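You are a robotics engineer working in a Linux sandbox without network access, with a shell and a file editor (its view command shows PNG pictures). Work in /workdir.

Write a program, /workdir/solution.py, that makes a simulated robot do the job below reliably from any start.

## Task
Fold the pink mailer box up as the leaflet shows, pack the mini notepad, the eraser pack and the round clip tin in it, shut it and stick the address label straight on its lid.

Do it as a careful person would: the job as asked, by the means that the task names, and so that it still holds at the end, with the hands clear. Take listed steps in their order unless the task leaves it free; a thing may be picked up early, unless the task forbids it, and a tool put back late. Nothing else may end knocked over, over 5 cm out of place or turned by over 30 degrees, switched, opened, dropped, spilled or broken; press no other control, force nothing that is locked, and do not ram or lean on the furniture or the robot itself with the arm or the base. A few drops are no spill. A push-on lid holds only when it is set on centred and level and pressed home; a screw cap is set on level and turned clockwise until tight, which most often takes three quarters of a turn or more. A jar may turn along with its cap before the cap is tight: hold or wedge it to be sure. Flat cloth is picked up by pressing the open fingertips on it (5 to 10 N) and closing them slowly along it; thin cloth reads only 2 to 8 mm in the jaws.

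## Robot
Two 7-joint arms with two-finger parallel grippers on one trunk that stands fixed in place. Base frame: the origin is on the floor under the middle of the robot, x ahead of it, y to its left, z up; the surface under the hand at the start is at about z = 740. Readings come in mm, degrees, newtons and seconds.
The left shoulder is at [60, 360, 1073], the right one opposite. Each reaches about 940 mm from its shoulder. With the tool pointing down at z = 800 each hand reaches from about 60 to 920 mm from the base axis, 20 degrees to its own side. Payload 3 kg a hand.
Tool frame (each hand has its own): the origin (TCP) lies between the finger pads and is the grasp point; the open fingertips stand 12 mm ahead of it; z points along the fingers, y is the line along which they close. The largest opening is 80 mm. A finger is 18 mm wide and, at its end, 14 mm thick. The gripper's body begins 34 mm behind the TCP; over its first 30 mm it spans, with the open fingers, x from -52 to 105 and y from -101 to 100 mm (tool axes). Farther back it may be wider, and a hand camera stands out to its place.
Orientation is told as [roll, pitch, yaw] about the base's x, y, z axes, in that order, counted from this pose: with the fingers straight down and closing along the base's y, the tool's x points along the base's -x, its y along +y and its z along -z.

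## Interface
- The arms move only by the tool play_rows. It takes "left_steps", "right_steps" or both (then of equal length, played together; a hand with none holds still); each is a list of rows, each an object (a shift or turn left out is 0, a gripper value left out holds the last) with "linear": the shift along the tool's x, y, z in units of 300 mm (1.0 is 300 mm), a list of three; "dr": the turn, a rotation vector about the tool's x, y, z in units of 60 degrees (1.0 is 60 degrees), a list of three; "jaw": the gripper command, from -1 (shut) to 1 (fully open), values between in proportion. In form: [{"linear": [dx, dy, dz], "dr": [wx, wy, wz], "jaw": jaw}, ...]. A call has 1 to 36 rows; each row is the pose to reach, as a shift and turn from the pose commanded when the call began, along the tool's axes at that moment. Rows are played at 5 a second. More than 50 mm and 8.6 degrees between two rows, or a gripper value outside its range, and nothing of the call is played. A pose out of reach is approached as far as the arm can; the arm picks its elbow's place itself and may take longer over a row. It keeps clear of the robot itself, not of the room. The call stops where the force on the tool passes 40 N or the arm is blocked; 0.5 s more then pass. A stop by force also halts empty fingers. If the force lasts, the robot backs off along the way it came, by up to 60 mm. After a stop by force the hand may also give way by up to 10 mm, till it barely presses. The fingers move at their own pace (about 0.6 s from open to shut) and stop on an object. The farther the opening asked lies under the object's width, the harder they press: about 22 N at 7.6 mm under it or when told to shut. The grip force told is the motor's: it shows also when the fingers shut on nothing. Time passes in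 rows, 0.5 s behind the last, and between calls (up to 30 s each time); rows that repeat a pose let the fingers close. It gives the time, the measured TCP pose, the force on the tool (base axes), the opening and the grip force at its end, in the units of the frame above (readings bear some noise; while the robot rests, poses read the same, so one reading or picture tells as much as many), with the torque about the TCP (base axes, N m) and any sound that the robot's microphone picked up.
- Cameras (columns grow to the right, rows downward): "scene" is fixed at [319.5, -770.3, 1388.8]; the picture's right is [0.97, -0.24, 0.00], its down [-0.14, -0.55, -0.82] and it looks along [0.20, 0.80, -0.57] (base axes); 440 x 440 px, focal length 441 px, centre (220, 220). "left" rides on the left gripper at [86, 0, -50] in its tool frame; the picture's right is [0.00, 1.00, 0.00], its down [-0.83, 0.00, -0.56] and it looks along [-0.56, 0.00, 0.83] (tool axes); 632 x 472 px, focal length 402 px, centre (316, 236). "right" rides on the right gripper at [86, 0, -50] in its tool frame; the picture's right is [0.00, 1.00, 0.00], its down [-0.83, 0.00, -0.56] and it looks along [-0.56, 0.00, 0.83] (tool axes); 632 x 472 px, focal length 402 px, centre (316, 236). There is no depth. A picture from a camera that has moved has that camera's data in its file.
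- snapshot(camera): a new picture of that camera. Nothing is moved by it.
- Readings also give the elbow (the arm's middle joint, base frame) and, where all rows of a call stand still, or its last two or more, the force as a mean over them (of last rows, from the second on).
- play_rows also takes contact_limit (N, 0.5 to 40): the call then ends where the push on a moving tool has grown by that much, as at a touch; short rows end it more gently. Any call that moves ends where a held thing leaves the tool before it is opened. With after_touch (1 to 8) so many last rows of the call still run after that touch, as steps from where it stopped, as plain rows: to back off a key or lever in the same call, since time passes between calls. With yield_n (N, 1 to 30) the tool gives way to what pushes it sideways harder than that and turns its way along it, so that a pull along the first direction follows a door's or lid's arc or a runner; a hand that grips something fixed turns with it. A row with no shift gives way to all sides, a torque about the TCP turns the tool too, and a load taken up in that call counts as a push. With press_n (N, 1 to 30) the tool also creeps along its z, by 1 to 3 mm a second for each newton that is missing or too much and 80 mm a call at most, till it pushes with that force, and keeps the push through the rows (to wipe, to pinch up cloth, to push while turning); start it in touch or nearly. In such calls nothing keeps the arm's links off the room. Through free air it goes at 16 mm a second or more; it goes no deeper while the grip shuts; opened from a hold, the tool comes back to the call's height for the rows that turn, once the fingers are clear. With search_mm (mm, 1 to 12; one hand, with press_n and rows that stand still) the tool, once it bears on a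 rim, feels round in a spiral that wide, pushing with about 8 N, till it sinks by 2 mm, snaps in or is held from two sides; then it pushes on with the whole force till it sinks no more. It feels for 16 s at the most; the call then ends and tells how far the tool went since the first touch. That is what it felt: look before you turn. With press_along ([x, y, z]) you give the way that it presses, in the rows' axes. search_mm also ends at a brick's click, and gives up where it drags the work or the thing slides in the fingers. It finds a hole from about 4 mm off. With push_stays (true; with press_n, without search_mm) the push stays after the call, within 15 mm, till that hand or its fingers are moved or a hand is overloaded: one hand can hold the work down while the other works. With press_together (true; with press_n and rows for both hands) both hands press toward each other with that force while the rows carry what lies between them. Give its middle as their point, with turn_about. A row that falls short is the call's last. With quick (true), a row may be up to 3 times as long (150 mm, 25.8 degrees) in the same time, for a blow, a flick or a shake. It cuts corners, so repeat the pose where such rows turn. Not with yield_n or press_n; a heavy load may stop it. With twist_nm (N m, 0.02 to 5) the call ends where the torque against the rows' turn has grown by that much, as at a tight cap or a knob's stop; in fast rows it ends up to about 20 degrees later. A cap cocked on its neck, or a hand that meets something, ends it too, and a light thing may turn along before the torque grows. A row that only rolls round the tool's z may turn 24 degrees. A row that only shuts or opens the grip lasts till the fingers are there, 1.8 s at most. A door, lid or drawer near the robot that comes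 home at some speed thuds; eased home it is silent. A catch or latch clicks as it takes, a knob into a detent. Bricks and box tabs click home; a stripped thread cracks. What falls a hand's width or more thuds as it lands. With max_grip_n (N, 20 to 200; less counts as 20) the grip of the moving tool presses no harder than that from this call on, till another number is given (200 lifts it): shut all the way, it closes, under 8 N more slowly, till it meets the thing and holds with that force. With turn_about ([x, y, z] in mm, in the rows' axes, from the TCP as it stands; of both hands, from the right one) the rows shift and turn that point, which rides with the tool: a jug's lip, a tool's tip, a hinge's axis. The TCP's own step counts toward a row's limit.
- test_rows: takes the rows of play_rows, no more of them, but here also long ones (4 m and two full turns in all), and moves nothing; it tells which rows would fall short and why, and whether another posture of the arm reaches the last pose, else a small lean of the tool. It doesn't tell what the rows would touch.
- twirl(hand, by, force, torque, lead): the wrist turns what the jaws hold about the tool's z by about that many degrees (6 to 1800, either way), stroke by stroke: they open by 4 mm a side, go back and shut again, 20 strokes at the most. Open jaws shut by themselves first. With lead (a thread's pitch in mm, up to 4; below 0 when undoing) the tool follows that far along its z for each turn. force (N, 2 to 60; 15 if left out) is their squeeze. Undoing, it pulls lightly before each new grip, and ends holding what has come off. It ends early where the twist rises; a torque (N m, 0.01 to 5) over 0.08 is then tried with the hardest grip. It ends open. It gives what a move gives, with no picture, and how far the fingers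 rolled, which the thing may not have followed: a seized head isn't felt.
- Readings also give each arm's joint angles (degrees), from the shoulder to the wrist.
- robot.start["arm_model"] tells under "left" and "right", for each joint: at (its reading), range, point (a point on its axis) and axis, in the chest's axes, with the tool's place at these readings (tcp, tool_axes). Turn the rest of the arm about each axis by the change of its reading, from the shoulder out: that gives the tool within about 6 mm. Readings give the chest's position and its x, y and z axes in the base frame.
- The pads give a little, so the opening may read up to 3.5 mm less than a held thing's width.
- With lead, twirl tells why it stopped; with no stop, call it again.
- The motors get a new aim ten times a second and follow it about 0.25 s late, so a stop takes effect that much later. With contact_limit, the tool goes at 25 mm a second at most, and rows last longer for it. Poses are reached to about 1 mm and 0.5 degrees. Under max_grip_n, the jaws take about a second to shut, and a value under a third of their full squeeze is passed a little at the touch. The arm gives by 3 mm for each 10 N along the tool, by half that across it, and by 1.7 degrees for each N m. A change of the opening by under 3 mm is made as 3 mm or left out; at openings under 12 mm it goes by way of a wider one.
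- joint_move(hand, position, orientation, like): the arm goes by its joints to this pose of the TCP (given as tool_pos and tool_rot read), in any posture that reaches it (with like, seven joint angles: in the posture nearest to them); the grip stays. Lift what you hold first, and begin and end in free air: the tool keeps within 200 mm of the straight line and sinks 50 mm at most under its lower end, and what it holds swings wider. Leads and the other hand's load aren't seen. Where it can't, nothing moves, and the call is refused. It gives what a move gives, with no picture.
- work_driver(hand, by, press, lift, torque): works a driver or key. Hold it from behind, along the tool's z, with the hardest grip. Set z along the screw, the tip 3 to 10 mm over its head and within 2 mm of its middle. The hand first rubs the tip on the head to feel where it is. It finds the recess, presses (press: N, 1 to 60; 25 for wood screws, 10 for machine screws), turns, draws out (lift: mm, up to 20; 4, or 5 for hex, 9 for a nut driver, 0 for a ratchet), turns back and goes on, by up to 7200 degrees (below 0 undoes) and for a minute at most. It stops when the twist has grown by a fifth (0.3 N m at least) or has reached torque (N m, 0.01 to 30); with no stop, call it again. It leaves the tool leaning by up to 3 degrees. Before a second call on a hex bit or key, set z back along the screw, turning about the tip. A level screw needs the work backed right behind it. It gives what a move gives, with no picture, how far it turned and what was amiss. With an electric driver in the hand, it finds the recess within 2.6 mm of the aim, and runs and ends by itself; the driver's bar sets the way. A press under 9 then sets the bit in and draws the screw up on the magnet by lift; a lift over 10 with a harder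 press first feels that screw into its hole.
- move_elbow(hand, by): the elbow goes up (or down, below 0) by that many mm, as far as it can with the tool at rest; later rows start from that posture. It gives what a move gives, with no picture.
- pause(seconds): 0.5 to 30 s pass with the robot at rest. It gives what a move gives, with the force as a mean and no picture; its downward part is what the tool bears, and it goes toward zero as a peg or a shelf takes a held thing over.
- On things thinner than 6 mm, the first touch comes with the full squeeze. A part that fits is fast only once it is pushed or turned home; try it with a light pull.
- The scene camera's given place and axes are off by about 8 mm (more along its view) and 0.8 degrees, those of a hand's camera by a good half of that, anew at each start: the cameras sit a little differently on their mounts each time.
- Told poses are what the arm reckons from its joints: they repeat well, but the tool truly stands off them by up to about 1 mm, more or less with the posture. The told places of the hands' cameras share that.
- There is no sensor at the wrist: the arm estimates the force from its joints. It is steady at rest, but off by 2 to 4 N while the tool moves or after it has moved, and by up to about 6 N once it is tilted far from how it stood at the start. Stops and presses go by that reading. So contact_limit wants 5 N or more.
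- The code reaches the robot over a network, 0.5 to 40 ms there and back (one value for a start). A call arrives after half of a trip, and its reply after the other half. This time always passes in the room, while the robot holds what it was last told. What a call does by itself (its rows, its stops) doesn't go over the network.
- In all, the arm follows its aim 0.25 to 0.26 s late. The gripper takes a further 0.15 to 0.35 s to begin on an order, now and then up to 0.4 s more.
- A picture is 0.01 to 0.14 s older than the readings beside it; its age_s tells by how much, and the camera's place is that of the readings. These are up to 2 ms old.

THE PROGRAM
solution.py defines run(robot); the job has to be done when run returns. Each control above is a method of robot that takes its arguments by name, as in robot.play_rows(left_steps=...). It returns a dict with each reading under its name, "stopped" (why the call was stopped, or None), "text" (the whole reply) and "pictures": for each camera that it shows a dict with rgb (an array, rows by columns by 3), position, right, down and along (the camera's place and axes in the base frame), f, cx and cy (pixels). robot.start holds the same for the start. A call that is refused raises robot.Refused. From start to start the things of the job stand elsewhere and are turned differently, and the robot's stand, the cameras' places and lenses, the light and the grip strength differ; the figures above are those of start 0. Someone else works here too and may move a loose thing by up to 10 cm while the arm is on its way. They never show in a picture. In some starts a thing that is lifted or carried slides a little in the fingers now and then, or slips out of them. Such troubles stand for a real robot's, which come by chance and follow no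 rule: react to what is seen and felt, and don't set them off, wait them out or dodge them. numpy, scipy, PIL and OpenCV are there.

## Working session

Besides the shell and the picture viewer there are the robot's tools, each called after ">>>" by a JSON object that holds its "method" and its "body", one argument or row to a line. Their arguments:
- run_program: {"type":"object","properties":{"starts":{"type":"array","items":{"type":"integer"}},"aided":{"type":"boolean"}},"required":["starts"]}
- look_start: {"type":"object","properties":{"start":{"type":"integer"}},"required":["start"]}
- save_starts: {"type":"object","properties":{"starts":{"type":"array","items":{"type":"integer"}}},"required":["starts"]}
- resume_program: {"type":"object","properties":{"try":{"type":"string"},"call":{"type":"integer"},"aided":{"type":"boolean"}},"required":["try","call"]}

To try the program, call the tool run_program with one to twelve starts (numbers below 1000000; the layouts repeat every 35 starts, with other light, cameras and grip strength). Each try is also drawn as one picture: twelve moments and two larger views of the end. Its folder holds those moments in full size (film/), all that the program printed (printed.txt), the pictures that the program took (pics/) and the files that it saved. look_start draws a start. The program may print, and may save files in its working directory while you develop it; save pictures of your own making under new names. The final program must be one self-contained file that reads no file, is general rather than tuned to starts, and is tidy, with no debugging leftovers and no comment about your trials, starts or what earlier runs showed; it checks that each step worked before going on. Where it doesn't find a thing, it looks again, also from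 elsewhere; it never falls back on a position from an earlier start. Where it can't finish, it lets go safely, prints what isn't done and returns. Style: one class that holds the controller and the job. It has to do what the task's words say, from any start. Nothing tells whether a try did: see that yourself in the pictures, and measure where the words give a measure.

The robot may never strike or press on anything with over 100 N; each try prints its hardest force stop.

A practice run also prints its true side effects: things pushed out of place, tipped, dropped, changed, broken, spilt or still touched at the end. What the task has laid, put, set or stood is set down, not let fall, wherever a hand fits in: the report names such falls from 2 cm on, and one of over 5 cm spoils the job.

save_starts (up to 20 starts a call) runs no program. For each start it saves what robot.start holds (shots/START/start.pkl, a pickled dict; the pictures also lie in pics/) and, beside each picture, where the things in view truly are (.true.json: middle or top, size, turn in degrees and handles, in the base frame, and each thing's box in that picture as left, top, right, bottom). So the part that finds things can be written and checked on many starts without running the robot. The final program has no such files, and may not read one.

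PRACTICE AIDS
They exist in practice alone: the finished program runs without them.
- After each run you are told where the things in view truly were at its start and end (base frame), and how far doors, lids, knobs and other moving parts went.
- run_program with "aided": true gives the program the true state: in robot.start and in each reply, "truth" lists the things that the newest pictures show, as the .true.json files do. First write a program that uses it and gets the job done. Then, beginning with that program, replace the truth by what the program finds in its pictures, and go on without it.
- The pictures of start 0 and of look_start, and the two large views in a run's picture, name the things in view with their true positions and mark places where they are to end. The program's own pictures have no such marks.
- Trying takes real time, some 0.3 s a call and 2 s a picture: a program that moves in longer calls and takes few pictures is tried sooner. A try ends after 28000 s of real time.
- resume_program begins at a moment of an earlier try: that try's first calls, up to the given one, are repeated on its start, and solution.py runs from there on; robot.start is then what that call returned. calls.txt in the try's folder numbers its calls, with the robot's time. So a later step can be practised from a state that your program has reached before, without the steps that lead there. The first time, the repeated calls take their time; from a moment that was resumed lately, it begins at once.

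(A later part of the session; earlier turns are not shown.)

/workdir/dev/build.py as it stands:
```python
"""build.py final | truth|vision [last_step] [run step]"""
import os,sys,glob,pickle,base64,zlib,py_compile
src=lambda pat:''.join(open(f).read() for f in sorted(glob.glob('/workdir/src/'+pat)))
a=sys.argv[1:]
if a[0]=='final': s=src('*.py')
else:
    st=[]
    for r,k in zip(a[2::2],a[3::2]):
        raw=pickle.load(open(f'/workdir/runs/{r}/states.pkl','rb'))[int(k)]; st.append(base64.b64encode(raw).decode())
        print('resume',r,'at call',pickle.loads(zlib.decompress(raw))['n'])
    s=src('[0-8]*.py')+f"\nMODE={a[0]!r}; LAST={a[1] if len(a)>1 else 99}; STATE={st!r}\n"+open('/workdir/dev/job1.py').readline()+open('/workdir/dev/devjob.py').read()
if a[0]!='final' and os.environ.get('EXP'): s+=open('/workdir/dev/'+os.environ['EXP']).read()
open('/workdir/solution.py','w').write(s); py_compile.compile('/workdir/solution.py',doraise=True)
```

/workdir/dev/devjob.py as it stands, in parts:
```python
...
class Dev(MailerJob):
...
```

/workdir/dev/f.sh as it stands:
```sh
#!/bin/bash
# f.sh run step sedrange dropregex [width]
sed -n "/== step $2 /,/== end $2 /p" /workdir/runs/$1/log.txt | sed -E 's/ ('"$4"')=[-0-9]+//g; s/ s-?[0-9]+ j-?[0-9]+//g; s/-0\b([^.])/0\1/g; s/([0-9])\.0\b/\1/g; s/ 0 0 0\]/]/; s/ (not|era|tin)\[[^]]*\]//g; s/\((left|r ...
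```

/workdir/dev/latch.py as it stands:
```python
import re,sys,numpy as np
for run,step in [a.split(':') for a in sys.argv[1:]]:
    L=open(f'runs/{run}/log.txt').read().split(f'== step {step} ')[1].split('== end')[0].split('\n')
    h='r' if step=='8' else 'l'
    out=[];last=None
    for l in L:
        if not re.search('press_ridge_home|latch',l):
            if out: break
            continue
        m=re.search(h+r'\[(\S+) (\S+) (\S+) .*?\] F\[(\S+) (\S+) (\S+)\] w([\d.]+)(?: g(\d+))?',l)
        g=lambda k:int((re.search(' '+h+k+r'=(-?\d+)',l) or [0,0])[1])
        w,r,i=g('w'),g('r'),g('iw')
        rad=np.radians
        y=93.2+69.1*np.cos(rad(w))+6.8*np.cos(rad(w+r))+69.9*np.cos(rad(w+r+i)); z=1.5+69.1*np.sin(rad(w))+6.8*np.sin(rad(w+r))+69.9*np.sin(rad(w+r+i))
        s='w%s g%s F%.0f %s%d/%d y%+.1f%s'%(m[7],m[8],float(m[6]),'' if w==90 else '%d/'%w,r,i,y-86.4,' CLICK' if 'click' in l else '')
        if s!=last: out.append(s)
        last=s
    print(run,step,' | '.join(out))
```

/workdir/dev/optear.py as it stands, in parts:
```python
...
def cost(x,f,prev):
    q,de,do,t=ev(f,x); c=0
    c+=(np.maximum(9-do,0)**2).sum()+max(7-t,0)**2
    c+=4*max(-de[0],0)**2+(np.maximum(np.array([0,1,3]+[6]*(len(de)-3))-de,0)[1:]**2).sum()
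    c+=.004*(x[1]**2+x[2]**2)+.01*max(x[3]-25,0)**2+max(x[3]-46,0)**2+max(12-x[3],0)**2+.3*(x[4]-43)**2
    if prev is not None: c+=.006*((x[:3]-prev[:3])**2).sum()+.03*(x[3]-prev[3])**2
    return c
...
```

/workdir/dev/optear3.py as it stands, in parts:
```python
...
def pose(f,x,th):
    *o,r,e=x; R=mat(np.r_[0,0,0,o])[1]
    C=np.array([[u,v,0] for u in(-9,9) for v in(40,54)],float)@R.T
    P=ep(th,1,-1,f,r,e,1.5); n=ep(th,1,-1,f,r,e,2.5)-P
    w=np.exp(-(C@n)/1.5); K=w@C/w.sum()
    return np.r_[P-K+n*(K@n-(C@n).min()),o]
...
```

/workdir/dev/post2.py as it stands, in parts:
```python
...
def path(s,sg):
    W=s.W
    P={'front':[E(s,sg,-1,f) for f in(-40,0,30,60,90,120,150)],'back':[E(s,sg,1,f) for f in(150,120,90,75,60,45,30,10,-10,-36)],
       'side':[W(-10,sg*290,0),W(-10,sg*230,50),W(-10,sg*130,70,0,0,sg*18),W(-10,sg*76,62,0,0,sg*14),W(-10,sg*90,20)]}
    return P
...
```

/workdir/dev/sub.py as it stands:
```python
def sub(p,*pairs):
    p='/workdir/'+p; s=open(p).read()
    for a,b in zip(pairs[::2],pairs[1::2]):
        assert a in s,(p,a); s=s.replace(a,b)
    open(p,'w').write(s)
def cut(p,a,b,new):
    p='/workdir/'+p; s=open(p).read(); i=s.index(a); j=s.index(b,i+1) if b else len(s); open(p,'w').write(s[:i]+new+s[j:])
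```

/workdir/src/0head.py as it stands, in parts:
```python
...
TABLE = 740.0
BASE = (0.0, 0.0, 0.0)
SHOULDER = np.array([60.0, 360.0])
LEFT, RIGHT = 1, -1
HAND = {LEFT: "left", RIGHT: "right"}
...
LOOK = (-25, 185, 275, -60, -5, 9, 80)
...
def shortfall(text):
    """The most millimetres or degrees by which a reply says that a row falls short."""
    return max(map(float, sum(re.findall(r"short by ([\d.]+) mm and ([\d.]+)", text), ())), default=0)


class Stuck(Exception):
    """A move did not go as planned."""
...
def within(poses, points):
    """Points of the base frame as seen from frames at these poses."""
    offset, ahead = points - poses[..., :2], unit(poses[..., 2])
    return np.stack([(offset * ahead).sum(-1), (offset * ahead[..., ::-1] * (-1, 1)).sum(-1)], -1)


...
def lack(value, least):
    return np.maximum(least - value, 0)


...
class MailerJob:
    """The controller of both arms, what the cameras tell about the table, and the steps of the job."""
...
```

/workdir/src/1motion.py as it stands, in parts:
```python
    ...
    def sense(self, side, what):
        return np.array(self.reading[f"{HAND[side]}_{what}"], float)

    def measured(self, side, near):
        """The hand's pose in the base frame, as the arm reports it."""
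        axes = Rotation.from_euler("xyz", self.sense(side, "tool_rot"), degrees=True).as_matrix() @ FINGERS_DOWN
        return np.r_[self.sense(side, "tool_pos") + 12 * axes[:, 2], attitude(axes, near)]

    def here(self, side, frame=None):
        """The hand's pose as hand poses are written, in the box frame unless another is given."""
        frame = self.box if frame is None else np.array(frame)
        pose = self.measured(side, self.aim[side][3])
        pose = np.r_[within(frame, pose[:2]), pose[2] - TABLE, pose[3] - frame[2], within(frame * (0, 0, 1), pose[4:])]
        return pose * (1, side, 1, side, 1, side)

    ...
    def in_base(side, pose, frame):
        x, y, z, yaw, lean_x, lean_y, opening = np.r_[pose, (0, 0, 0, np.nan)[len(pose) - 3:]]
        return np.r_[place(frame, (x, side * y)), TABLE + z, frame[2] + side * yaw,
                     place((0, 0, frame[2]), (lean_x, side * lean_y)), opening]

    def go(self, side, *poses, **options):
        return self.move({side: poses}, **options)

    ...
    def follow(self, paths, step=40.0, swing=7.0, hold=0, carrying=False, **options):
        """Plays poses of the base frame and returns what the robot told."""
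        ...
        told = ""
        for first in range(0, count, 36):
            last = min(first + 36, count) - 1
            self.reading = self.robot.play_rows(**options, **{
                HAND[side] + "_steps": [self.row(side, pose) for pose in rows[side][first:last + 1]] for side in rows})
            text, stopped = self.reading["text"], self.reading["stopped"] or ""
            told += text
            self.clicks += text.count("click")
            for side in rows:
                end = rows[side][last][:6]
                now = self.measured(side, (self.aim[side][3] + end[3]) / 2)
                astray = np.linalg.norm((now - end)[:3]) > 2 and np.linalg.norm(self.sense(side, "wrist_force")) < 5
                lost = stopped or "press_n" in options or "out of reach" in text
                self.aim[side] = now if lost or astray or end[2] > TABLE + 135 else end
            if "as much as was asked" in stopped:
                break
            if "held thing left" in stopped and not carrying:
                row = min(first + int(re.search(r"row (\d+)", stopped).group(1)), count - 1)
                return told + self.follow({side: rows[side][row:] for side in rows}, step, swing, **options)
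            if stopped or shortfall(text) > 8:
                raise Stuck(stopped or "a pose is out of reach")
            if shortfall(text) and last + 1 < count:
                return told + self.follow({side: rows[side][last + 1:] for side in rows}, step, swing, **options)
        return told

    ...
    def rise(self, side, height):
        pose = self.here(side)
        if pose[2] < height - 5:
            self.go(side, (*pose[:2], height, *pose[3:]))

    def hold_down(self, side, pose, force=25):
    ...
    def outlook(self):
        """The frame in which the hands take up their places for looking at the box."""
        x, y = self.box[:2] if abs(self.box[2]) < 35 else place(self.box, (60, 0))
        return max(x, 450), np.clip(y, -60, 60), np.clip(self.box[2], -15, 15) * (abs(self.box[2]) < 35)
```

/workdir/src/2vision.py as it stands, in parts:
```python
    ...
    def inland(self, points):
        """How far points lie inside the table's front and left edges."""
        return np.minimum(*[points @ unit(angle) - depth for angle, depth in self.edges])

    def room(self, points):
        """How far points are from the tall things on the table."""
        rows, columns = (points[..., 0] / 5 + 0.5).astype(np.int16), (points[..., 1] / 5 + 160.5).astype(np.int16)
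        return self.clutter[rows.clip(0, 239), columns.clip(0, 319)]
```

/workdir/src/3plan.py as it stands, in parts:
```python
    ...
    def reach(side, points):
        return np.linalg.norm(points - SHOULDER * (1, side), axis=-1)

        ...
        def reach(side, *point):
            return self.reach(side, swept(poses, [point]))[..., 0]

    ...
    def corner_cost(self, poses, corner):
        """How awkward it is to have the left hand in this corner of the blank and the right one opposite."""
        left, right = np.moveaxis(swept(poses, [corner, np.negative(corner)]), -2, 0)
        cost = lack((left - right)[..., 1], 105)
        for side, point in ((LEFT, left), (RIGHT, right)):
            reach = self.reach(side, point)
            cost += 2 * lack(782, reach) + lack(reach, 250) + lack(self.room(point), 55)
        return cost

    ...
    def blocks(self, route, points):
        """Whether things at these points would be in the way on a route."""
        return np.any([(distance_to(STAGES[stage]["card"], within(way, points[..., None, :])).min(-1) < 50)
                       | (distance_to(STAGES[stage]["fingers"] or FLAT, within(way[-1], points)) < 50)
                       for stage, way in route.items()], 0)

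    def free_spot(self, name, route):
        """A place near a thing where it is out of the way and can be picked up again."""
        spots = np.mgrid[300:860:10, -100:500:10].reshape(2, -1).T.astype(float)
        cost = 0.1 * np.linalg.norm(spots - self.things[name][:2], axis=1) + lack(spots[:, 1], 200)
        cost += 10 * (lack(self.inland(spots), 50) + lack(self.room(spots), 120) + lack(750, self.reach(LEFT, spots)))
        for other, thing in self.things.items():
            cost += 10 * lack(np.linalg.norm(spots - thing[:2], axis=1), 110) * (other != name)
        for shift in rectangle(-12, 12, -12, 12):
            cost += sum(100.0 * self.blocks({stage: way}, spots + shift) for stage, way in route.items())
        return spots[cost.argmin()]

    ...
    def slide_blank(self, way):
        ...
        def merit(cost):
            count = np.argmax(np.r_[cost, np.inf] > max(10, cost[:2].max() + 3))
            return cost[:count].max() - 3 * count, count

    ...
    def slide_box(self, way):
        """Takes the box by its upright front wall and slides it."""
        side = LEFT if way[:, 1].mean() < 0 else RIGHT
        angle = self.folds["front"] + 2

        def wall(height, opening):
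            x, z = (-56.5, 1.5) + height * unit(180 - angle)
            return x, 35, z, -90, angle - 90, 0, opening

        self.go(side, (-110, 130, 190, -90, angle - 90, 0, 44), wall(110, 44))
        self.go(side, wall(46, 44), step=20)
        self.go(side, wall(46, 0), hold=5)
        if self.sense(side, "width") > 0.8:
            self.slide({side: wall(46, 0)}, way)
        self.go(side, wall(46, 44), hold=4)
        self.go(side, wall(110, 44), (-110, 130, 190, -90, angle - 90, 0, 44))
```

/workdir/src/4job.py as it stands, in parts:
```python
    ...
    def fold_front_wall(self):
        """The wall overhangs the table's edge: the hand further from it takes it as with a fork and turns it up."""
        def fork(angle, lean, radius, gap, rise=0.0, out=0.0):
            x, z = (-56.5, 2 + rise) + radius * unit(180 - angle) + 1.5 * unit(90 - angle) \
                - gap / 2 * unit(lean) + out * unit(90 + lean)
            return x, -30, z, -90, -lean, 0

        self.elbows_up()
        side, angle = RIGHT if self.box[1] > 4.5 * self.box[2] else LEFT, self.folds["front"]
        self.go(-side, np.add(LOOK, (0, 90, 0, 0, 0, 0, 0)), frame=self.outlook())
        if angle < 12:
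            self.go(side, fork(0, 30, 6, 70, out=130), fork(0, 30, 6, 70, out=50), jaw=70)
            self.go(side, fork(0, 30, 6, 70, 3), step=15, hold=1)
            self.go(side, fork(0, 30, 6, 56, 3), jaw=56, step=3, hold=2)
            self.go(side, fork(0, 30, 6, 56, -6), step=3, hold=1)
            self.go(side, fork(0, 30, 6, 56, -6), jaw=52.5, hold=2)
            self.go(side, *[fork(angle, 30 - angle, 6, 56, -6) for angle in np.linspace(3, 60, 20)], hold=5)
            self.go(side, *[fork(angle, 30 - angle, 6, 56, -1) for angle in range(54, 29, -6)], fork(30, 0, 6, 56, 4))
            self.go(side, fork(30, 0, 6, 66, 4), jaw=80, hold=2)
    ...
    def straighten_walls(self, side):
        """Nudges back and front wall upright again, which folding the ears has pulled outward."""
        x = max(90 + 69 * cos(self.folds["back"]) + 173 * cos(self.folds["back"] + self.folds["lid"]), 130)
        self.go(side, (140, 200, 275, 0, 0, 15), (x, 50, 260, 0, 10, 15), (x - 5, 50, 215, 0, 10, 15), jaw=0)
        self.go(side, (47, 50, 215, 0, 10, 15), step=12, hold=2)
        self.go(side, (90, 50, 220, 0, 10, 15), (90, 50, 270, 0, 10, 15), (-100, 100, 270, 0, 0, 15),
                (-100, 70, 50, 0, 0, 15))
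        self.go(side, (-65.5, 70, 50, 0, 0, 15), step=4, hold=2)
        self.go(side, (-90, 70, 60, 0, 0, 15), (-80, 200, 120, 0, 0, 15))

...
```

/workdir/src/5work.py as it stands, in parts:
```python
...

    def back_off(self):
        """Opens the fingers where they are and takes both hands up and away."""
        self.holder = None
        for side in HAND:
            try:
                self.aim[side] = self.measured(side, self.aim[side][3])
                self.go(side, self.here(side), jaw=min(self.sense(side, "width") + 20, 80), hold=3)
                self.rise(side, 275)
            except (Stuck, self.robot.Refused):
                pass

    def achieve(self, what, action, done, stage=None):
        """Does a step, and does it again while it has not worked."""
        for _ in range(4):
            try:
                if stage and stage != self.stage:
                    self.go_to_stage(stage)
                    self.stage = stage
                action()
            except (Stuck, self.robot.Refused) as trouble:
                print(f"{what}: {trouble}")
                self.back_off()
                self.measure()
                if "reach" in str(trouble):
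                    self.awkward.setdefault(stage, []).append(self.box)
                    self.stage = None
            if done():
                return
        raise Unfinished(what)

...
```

View /workdir/view/a.png

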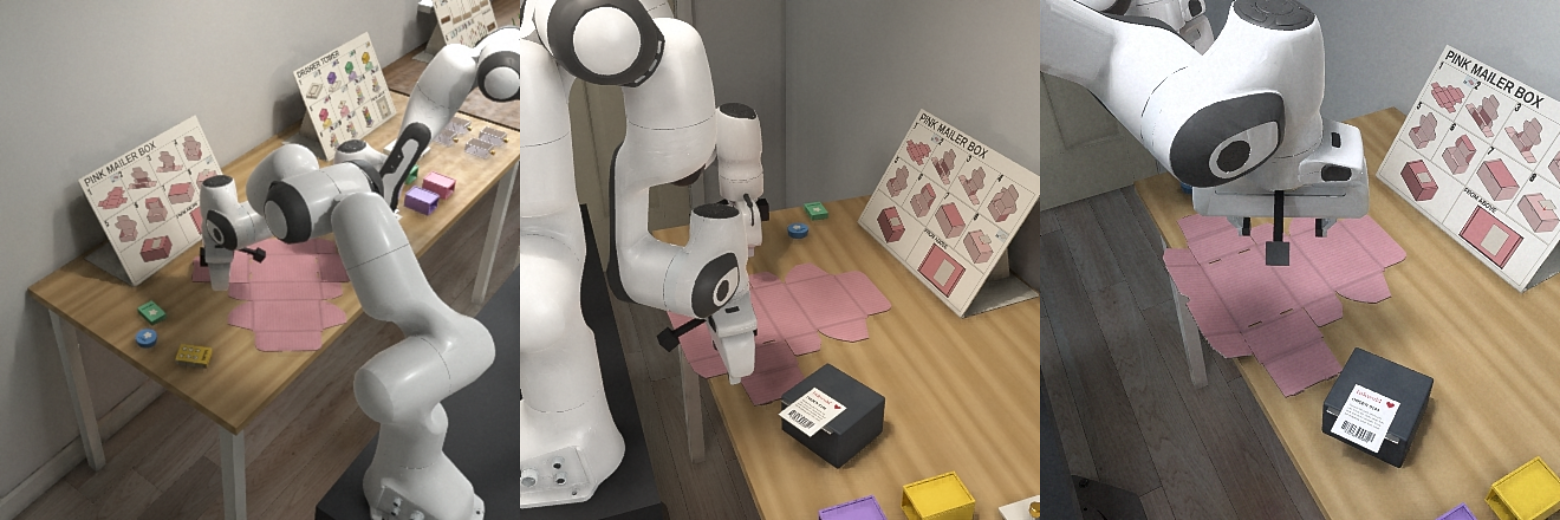

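```bash
cd /workdir
dev/f.sh 085_start32 3 '1,200p' xx 170 | grep -B7 -m1 "passed its"; dev/f.sh 085_start29 8 '1,200p' 'l|t|l[fb]e|[lr]wg|l(w|r|iw)' 150 | grep "fold_side_wall:124[2-9]\|true" | head -5; python dev/latch.py 085_start29:8 | cut -c1-1100; for s in 18 12 20 3; do for k in 8 11; do python dev/latch.py 085_start$s:$k | sed 's/CLICK.*/CLICK/' | grep -o "w1[34][.0-9]* g[0-9]* F-\?[0-9] \|w[.0-9]* g[0-9]* F[0-9]* [0-9/]* y[-+.0-9]* CLICK" | tr '\n' ';'; done; echo; done
```

```text
slide_box:895 l[-73 36 44 -90 -18.6 -0.3] F[3 -4 2] w43.7 g0 f=69 box[498 -13 -15]
slide_box:896 l[-111 131 190 -90 -18.7 0] F[1 -4 0] w43.7 g0 f=69 box[498 -13 -15]
measure:1444 l[-25 185 275 -60 -5 9.1] F[1 -4 1] w79.8 g0 r[-25 186 275 -60 -4.9 8.9] F[-2 1 3] w79.8 g0 box[498 -13 -15]
1.00 [499 -12.9 -14.6] | true box[498 -13 -15] | err [1 0 0.4]
raise_lid:1068 l[-14.7 30 169 0 5 0] F[2 -2 -1] w65.8 g0 r[314 8.4 171 -3 0 0] F[0 0 0] w47.8 g0 f=69 box[498 -13 -15]
raise_lid:1069 l[-14.9 30 14 0 5 0] F[2 -2 0] w65.8 g0 f=69 box[498 -13 -15]
raise_lid:1069 l[-14.8 30 4.2 0 5 0] F[3 -2 0] w65.8 g0 f=69 box[498 -13 -15]
raise_lid:1069 l[-14.6 30 4.2 0 4.7 0] F[1 0 1] w65.8 g0 f=69 box[499 -13 -15] row 3  force on the tool passed its limit at 40 N (the readings are from after the stop)
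fold_side_wall:1242 r[-9.8 74 33] F[0 0 7] w44.3 g1 f=88 b=73 rbe=90 rfe=97 rw=90 rr=13 riw=125 box[643 39 -10]
fold_side_wall:1243 r[-10.1 81 32] F[-1 -2 7] w35.3 g21 f=88 b=74 rbe=90 rfe=95 rw=90 rr=26 riw=121 box[643 36 -10]
fold_side_wall:1244 r[-10.2 86 32] F[-1 1 7] w33.4 g19 f=88 b=74 rbe=89 rfe=94 rw=90 rr=32 riw=117 box[642 32 -10]
fold_side_wall:1245 r[-10.2 90 32] F[-1 -1 6] w31.7 g20 f=88 b=74 rbe=89 rfe=94 rw=90 rr=34 riw=116 box[641 29 -10]
0.73 [640 67 -12.4] rw=49 rr=10 riw=111 f=86 b=80 | true rbe=86 rfe=90 rw=52 rr=40 riw=72 box[638 63 -12] | err [2.1 3.5 -0.4]
085_start29 8 w31.3 g20 F6 35/116 y-31.0 | w29.2 g18 F23 38/116 y-28.0 | w30.0 g21 F30 39/114 y-29.2 | w30.0 g21 F3 39/114 y-29.2 | w29.6 g20 F2 39/114 y-29.2 | w29.2 g19 F23 40/114 y-28.2 | w28.3 g22 F29 40/115 y-27.1 | w27.3 g19 F1 41/115 y-26.1 | w24.8 g18 F2 41/117 y-23.8 | w23.9 g21 F20 44/116 y-21.8 | w23.5 g21 F26 45/116 y-20.8 | w23.3 g19 F31 45/116 y-20.8 | w17.0 g14 F1 47/121 y-12.7 | w11.8 g14 F1 51/123 y-5.8 | w12.0 g14 F18 51/123 y-5.8 | w11.5 g13 F26 53/123 y-3.5 | w11.3 g13 F30 54/122 y-3.6 | w9.7 g10 F1 56/122 y-1.3 | w13.4 g2 F0 52/121 y-7.1 | w9.9 g4 F0 58/120 y-1.4 | w9.9 g5 F17 59/120 y-0.2 | w9.9 g5 F23 60/118 y-1.5 | w10.3 g6 F27 64/114 y-1.8 | w10.3 g6 F29 66/113 y-0.6 | w9.2 g4 F0 65/115 y+0.6 | w13.0 g2 F1 57/118 y-5.0 | w9.0 g4 F1 60/119 y-0.3 | w9.2 g5 F17 65/115 y+0.6 | w9.4 g6 F24 67/112 y-0.7 | w9.4 g5 F26 69/111 y+0.5 | w9.0 g22 F28 72/108 y+0.3 | w9.0 g23 F-0 72/108 y+0.3
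w13.9 g2 F-0 ;w9.9 g7 F25 80/99 y-1.1 CLICK;w14.3 g3 F0 ;w10.2 g6 F25 81/99 y+0.1 CLICK;
w14.7 g3 F-1 ;w13.6 g1 F-1 ;w10.1 g5 F19 81/98 y-1.1 CLICK;w14.3 g1 F0 ;w10.1 g5 F22 81/99 y+0.1 CLICK;
w14.8 g3 F-1 ;w9.7 g6 F22 81/99 y+0.1 CLICK;w14.2 g2 F-1 ;w14.1 g2 F-1 ;w9.9 g4 F19 81/99 y+0.1 CLICK;
w14.3 g2 F1 ;w9.9 g7 F25 81/99 y+0.1 CLICK;w14.4 g2 F1 ;w14.0 g1 F1 ;w14.1 g1 F2 ;w14.1 g1 F1 ;w14.1 g0 F2 ;w14.0 g1 F2 ;w9.2 g37 F24 80/100 y+0.1 CLICK;
```

```bash
cd /workdir; python dev/latch.py 085_start3:11 | sed 's/w1[34][.0-9]* g[0-9]* F-\?[0-9] [^|]*|/\n/g' | cut -c1-210;  dev/f.sh 085_start29 8 '1,200p' '[lr][fb]e|[lr]wg|l(w|r|iw)' 170 | grep -m5 "straighten"; dev/f.sh 085_start3 11 '1,200p' '[lr][fb]e|[lr]wg|r(w|r|iw)' 170 | grep  "press_ridge" | sed -n '4,5p'
```

```text
085_start3 11 
 w8.5 g37 F2 58/122 y+1.0 | w8.7 g37 F24 59/121 y+1.0 | w8.7 g37 F31 59/120 y-0.2 | w8.7 g37 F1 60/120 y+0.9 | 
 w8.8 g18 F1 58/121 y-0.2 | w9.0 g18 F23 60/120 y+0.9 | w9.0 g19 F24 60/119 y-0.3 | w9.0 g18 F28 61/119 y+0.9 | w9.0 g19 F2 61/119 y+0.9 | 
 w9.2 g8 F3 57/121 y-1.3 | w10.4 g7 F15 69/109 y-2.0 | w10.4 g6 F22 69/109 y-2.0 | w10.4 g6 F27 69/109 y-2.0 | w9.2 g2 F1 65/115 y+0.6 | 
 w9.0 g17 F2 59/120 y-0.2 | w9.0 g18 F22 60/119 y-0.3 | w9.0 g18 F24 61/118 y-0.4 | w9.0 g18 F29 62/118 y+0.8 | w9.0 g17 F2 62/118 y+0.8 | 
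 w9.0 g16 F2 60/120 y+0.9 | w9.0 g16 F20 61/119 y+0.9 | w8.8 g37 F24 62/118 y+0.8 | w8.8 g37 F31 62/118 y+0.8 | w8.8 g37 F2 62/118 y+0.8 | 
 w9.0 g7 F1 60/120 y+0.9 | w9.1 g7 F16 63/116 y-0.5 | w9.4 g8 F22 72/108 y+0.3 | w9.2 g37 F24 80/100 y+0.1 CLICK | w9.2 g37 F28 80/100 y+0.1 | w9.2 g37 F0 80/100 y+0.1 | 
 w13.2 g0 F16 80/100 y+0.1 | w13.2 g0 F17 84/96 y+0.0 | w13.2 g0 F24 88/92 y+0.0 | w13.2 g0 F27 89/92 y+1.2 | w13.2 g0 F2 88/92 y+0.0
straighten_walls:1184 r[153 58 260 0 9.7 15.3] F[-2 1 1] w0 g19 f=73 b=73 l=2 box[644 37 -10] right hand out of reach, approached as far as the arm can: row 14 (row 14: t
straighten_walls:1185 r[46 50 215 0 9.9 15] F[-2 0 2] w0 g18 f=73 b=73 l=2 box[644 37 -10]
straighten_walls:1186 r[-100 70 51 0 0.3 15] F[0 0 2] w0 g18 f=73 b=73 box[644 37 -10]
straighten_walls:1188 r[-66 70 51 0 0 15] F[-3 0 0] w0 g18 f=92 b=73 box[644 37 -10]
straighten_walls:1189 r[-81 200 121 0 0 15.1] F[0 1 2] w0 g18 f=88 b=73 box[644 37 -10]
press_ridge_home:1268 l[-9.6 89 31] F[-5 2 24] w8.7 g37 f=91 b=91 l=4 lw=90 lr=59 liw=121 box[544 -47 2]
press_ridge_home:1268 l[-9.3 89 31] F[-8 2 31] w8.7 g37 f=91 b=91 l=4 lw=90 lr=59 liw=120 box[544 -47 2]
```

```bash
cd /workdir; python - <<'EOF'
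import sys; sys.path.insert(0,'dev')
from sub import *
cut('src/1motion.py','''            for side in rows:
                end = rows[side][last][:6]''','        return told\n\n    def row','''            ended = re.search(r"row (\\d+)", stopped) or re.search(r"out of reach.*?row (\\d+)", text)
            last = min(first + int(ended.group(1)) - 1, last) if ended else last
            for side in rows:
                end = rows[side][last][:6]
                now = self.measured(side, (self.aim[side][3] + end[3]) / 2)
                astray = np.linalg.norm((now - end)[:3]) > 2 and np.linalg.norm(self.sense(side, "wrist_force")) < 5
                lost = stopped or ended or "press_n" in options
                self.aim[side] = now if lost or astray or end[2] > TABLE + 135 else end
            if "as much as was asked" in stopped:
                break
            let_go = "held thing left" in stopped and not carrying
            if stopped and not let_go or shortfall(text) > 8:
                raise Stuck(stopped or "a pose is out of reach")
            if let_go or ended and last + 1 < count:
                rest = {side: rows[side][min(last + 1, count - 1):] for side in rows}
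                return told + self.follow(rest, 1.2 * step, 1.2 * swing, 0, carrying, **options)
''')
sub('src/1motion.py','self.follow(rest, 1.2 * step, 1.2 * swing, 0','self.follow(rest, step, swing, 0','''        if pose[2] < height - 5:
            self.go(side, (*pose[:2], height, *pose[3:]))
''','''        offset = self.in_base(side, pose, self.box)[:2] - SHOULDER * (1, side)
        spot = SHOULDER * (1, side) + offset * np.clip(1, *np.divide((335, 740), np.linalg.norm(offset)))
        if pose[2] < height - 5:
            self.go(side, (*within(self.box, spot) * (1, side), height, *pose[3:]))

    def park(self, side):
        """Takes a raised hand out to its own side, where it leaves room for the other arm."""
        self.go(side, (560, max(330, side * self.box[1] + 290), 275, -45, 0, 0), frame=BASE, hold=1)
''')
cut('src/5work.py','    def back_off','    def achieve','''    def back_off(self):
        """Opens the fingers where they are and takes both hands up and away, whichever can go first."""
        self.holder = None
        for side in HAND:
            self.aim[side] = self.measured(side, self.aim[side][3])
        waiting = list(HAND)
        for side in 2 * waiting:
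            if side in waiting:
                try:
                    self.go(side, self.here(side), jaw=min(self.sense(side, "width") + 20, 80), hold=3)
                    self.rise(side, 275)
                    self.park(side)
                    waiting.remove(side)
                except (Stuck, self.robot.Refused):
                    pass

''')
sub('src/3plan.py','lack(reach, 250)','lack(reach, 322)','''            return cost[:count].max() - 3 * count, count''','''            return cost[:count].max() + 10 * lack(10, cost[:count].max()) - 3 * count, count''',
'''        cost += 10 * (lack(self.inland(spots), 50) + lack(self.room(spots), 120) + lack(750, self.reach(LEFT, spots)))
''','''        inland, room, reach = self.inland(spots), self.room(spots), self.reach(LEFT, spots)
        cost += 5 * (lack(inland, 50) + lack(room, 120) + lack(750, reach))
        cost += 300 * (lack(inland, 38) + lack(room, 100) + lack(775, reach) + lack(reach, 335))
''','''            cost += 10 * lack(np.linalg.norm(spots - thing[:2], axis=1), 110) * (other != name)
''','''            gap = np.linalg.norm(spots - thing[:2], axis=1)
            cost += (5 * lack(gap, 110) + 300 * lack(gap, 85)) * (other != name)
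''','''            cost += sum(100.0 * self.blocks({stage: way}, spots + shift) for stage, way in route.items())
''','''            for later, (stage, way) in enumerate(reversed(route.items())):
                cost += (100.0 if later else 1000.0) * self.blocks({stage: way}, spots + shift)
''','''        self.go(side, (-110, 130, 190, -90, angle - 90, 0, 44), wall(110, 44))
''','''        self.park(-side)
        self.go(side, (-110, 130, 190, -90, angle - 90, 0, 44), wall(110, 44))
''')
sub('src/4job.py','''        self.go(-side, np.add(LOOK, (0, 90, 0, 0, 0, 0, 0)), frame=self.outlook())
''','''        self.park(-side)
''','(x, 50, 260, 0, 10, 15)','(x, 50, 255, 0, 10, 15)')
EOF
cat > dev/e3.py <<'EOF'
def press_ridge_home(s,side,o):
    if s.clicks: return MailerJob.press_ridge_home(s,side,o)
    for z in (21,18):
        s.go(side,(-10,89.8,z),step=2,hold=2)
    for _ in range(3):
        s.go(side,(-10,89.8,18,0,0,0,13),hold=5)
        if s.clicks: break
        s.go(side,(-10,89.8,18,0,0,0,0),hold=6)
    s.go(side,(-10,89.8,31),step=3)
Dev.press_ridge_home=press_ridge_home
EOF
EXP=e3.py python dev/build.py vision 0 085_start3 11; grep -n "SHOULDER =" src/0head.py
```

```text
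resume 085_start3 at call 327
20:SHOULDER = np.array([60.0, 360.0])
```

```bash
cd /workdir && ls && ls dev src && wc -l src/* && cat dev/e3.py
```

```text
__pycache__
dev
pics
runs
shots
solution.py
src
start0
view
dev:
arm.py
barm.py
build.py
chk2.py
chkear.py
cl.py
col.py
devjob.py
dry.py
dry2.py
e1.py
e2.py
e3.py
f.sh
fe.py
fork.py
fv.py
geo.py
job1.py
l.sh
lab.py
lab2.py
lab3.py
latch.py
lay.py
lib0.py
lib1.py
maps.py
mk.sh
mont.py
o.png
optear.py
optear2.py
optear3.py
ortho.py
ov.py
p.sh
paths.py
post.py
post2.py
post3.py
post4.py
post5.py
q.sh
sheet.py
st.py
sub.py
t1.py
t2.py
t3.py
t4.py
t5.py
t6.py
tr.py
vis.py

src:
0head.py
1motion.py
2vision.py
3plan.py
4job.py
5work.py
9run.py
  226 src/0head.py
  180 src/1motion.py
  285 src/2vision.py
  217 src/3plan.py
  491 src/4job.py
  146 src/5work.py
    4 src/9run.py
 1549 total
def press_ridge_home(s,side,o):
    if s.clicks: return MailerJob.press_ridge_home(s,side,o)
    for z in (21,18):
        s.go(side,(-10,89.8,z),step=2,hold=2)
    for _ in range(3):
        s.go(side,(-10,89.8,18,0,0,0,13),hold=5)
        if s.clicks: break
        s.go(side,(-10,89.8,18,0,0,0,0),hold=6)
    s.go(side,(-10,89.8,31),step=3)
Dev.press_ridge_home=press_ridge_home
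```

>>> {"method": "resume_program", "body": {
  "try": "085_start3",
  "call": 327,
  "aided": true
}}

```text
start 3: the program ran to its end; ended at 799 s after 51 calls; force stops 1, the hardest at 50 N; side effects: none; picture: runs/086_start3/film.png
truly, at the start (base frame, mm): pink mailer box middle [527.0, -134.0, 741.0], turned -106.0 degrees; mini notepad middle [455.0, 222.0, 748.0], turned -132.0 degrees; pink mailer box inside top [530.0, -135.0, 743.0], turned -106.0 degrees; eraser pack middle [646.0, 189.0, 748.0], turned -21.0 degrees; round clip tin middle [415.0, 117.0, 748.0], turned 98.0 degrees; address label middle [465.0, -511.0, 815.0], turned -55.0 degrees; pink mailer box right back ear middle [581.0, -269.0, 741.0], turned to 0.0 degrees (shut 90.0, open 0.0); pink mailer box right outer wall middle [491.0, -257.0, 741.0], turned to -0.0 degrees (shut 90.0, open 0.0); pink mailer box right wall top middle [481.0, -293.0, 741.0], turned to 0.0 degrees (shut 90.0, open 0.0); pink mailer box right inner wall middle [470.0, -329.0, 741.0], turned to 0.0 degrees (shut 90.0, open 0.0); pink mailer box back wall middle [614.0, -159.0, 741.0], turned to -0.0 degrees (shut 90.0, open 0.0); pink mailer box right front ear middle [409.0, -219.0, 741.0], turned to -0.0 degrees (shut 90.0, open 0.0); pink mailer box right lid wing middle [670.0, -287.0, 741.0], turned to 0.0 degrees (shut 90.0, open 0.0); pink mailer box front wall middle [439.0, -108.0, 741.0], turned to 0.0 degrees (shut 90.0, open 0.0); pink mailer box lid middle [700.0, -184.0, 741.0], turned to -0.0 degrees (shut 90.0, open 0.0); pink mailer box left inner wall middle [583.0, 62.0, 741.0], turned to 0.0 degrees (shut 90.0, open 0.0)
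truly, at the end (base frame, mm): pink mailer box middle [545.0, 269.0, 808.0], turned -173.0 degrees; pink mailer box inside top [546.0, 268.0, 804.0], turned -173.0 degrees; round clip tin middle [742.0, 250.0, 748.0], turned 98.0 degrees; address label middle [465.0, -511.0, 815.0], turned -55.0 degrees; pink mailer box front wall middle [543.0, 235.0, 864.0], turned to 91.0 degrees (shut 90.0, open 0.0); pink mailer box left outer wall middle [662.0, 256.0, 821.0], turned to 51.7 degrees (shut 90.0, open 0.0); pink mailer box right front ear middle [457.0, 226.0, 829.0], turned to 89.5 degrees (shut 90.0, open 0.0); pink mailer box left inner wall middle [657.0, 209.0, 820.0], turned to 75.2 degrees (shut 90.0, open 0.0); pink mailer box left wall top middle [686.0, 228.0, 824.0], turned to 32.8 degrees (shut 90.0, open 0.0); pink mailer box right outer wall middle [457.0, 224.0, 798.0], turned to 89.6 degrees (shut 90.0, open 0.0); pink mailer box back wall middle [555.0, 236.0, 752.0], turned to 90.5 degrees (shut 90.0, open 0.0); label feeder middle [500.0, -486.0, 777.0], turned -55.0 degrees; pink mailer box lid middle [565.0, 147.0, 757.0], turned to 3.5 degrees (shut 90.0, open 0.0); pink mailer box left lid wing middle [672.0, 160.0, 768.0], turned to -0.7 degrees (shut 90.0, open 0.0); pink mailer box right lid wing middle [459.0, 135.0, 745.0], turned to 1.4 degrees (shut 90.0, open 0.0); pink mailer box tuck flap middle [575.0, 62.0, 763.0], turned to 1.2 degrees (shut 90.0, open 0.0)
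truly, parts that move: pink mailer box right back ear turns from 90 (shut) to 0 (open) degrees: 0 at the start, -43 to 154.9 on the way, 89.5 at the end; pink mailer box right outer wall turns from 90 (shut) to 0 (open) degrees: -0 at the start, -0 to 90.4 on the way, 89.6 at the end; pink mailer box right wall top turns from 90 (shut) to 0 (open) degrees: 0 at the start, 0 to 89.9 on the way, 88.7 at the end; pink mailer box right inner wall turns from 90 (shut) to 0 (open) degrees: 0 at the start, 0 to 140.9 on the way, 90.7 at the end; pink mailer box back wall turns from 90 (shut) to 0 (open) degrees: -0 at the start, -0 to 153.1 on the way, 90.5 at the end; pink mailer box right front ear turns from 90 (shut) to 0 (open) degrees: -0 at the start, -41.4 to 153.5 on the way, 89.5 at the end; pink mailer box right lid wing turns from 90 (shut) to 0 (open) degrees: 0 at the start, 0 to 1.4 on the way, 1.4 at the end; pink mailer box front wall turns from 90 (shut) to 0 (open) degrees: 0 at the start, 0 to 152.7 on the way, 91 at the end
  ! fold_side_wall 1256 row 1 (left hand): the held thing left the tool
  ! fold_side_wall 1256 row 4 (left hand): the held thing left the tool
  ! fold_side_wall 1256 row 1 (left hand): the held thing left the tool
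  ! press_ridge_home 1641 row 3 (left hand): the force on the tool passed its limit at 50 N (the readings are from after the stop)
fold the left wall: stopped in row 3 (left hand): the force on the tool passed its limit at 50 N (the readings are from after the stop); the commanded pose is now the measured one
  ! measure 1456 heard: thud
Not done: the box is not to be seen in the shape that it should have
end t=798 step 11
```

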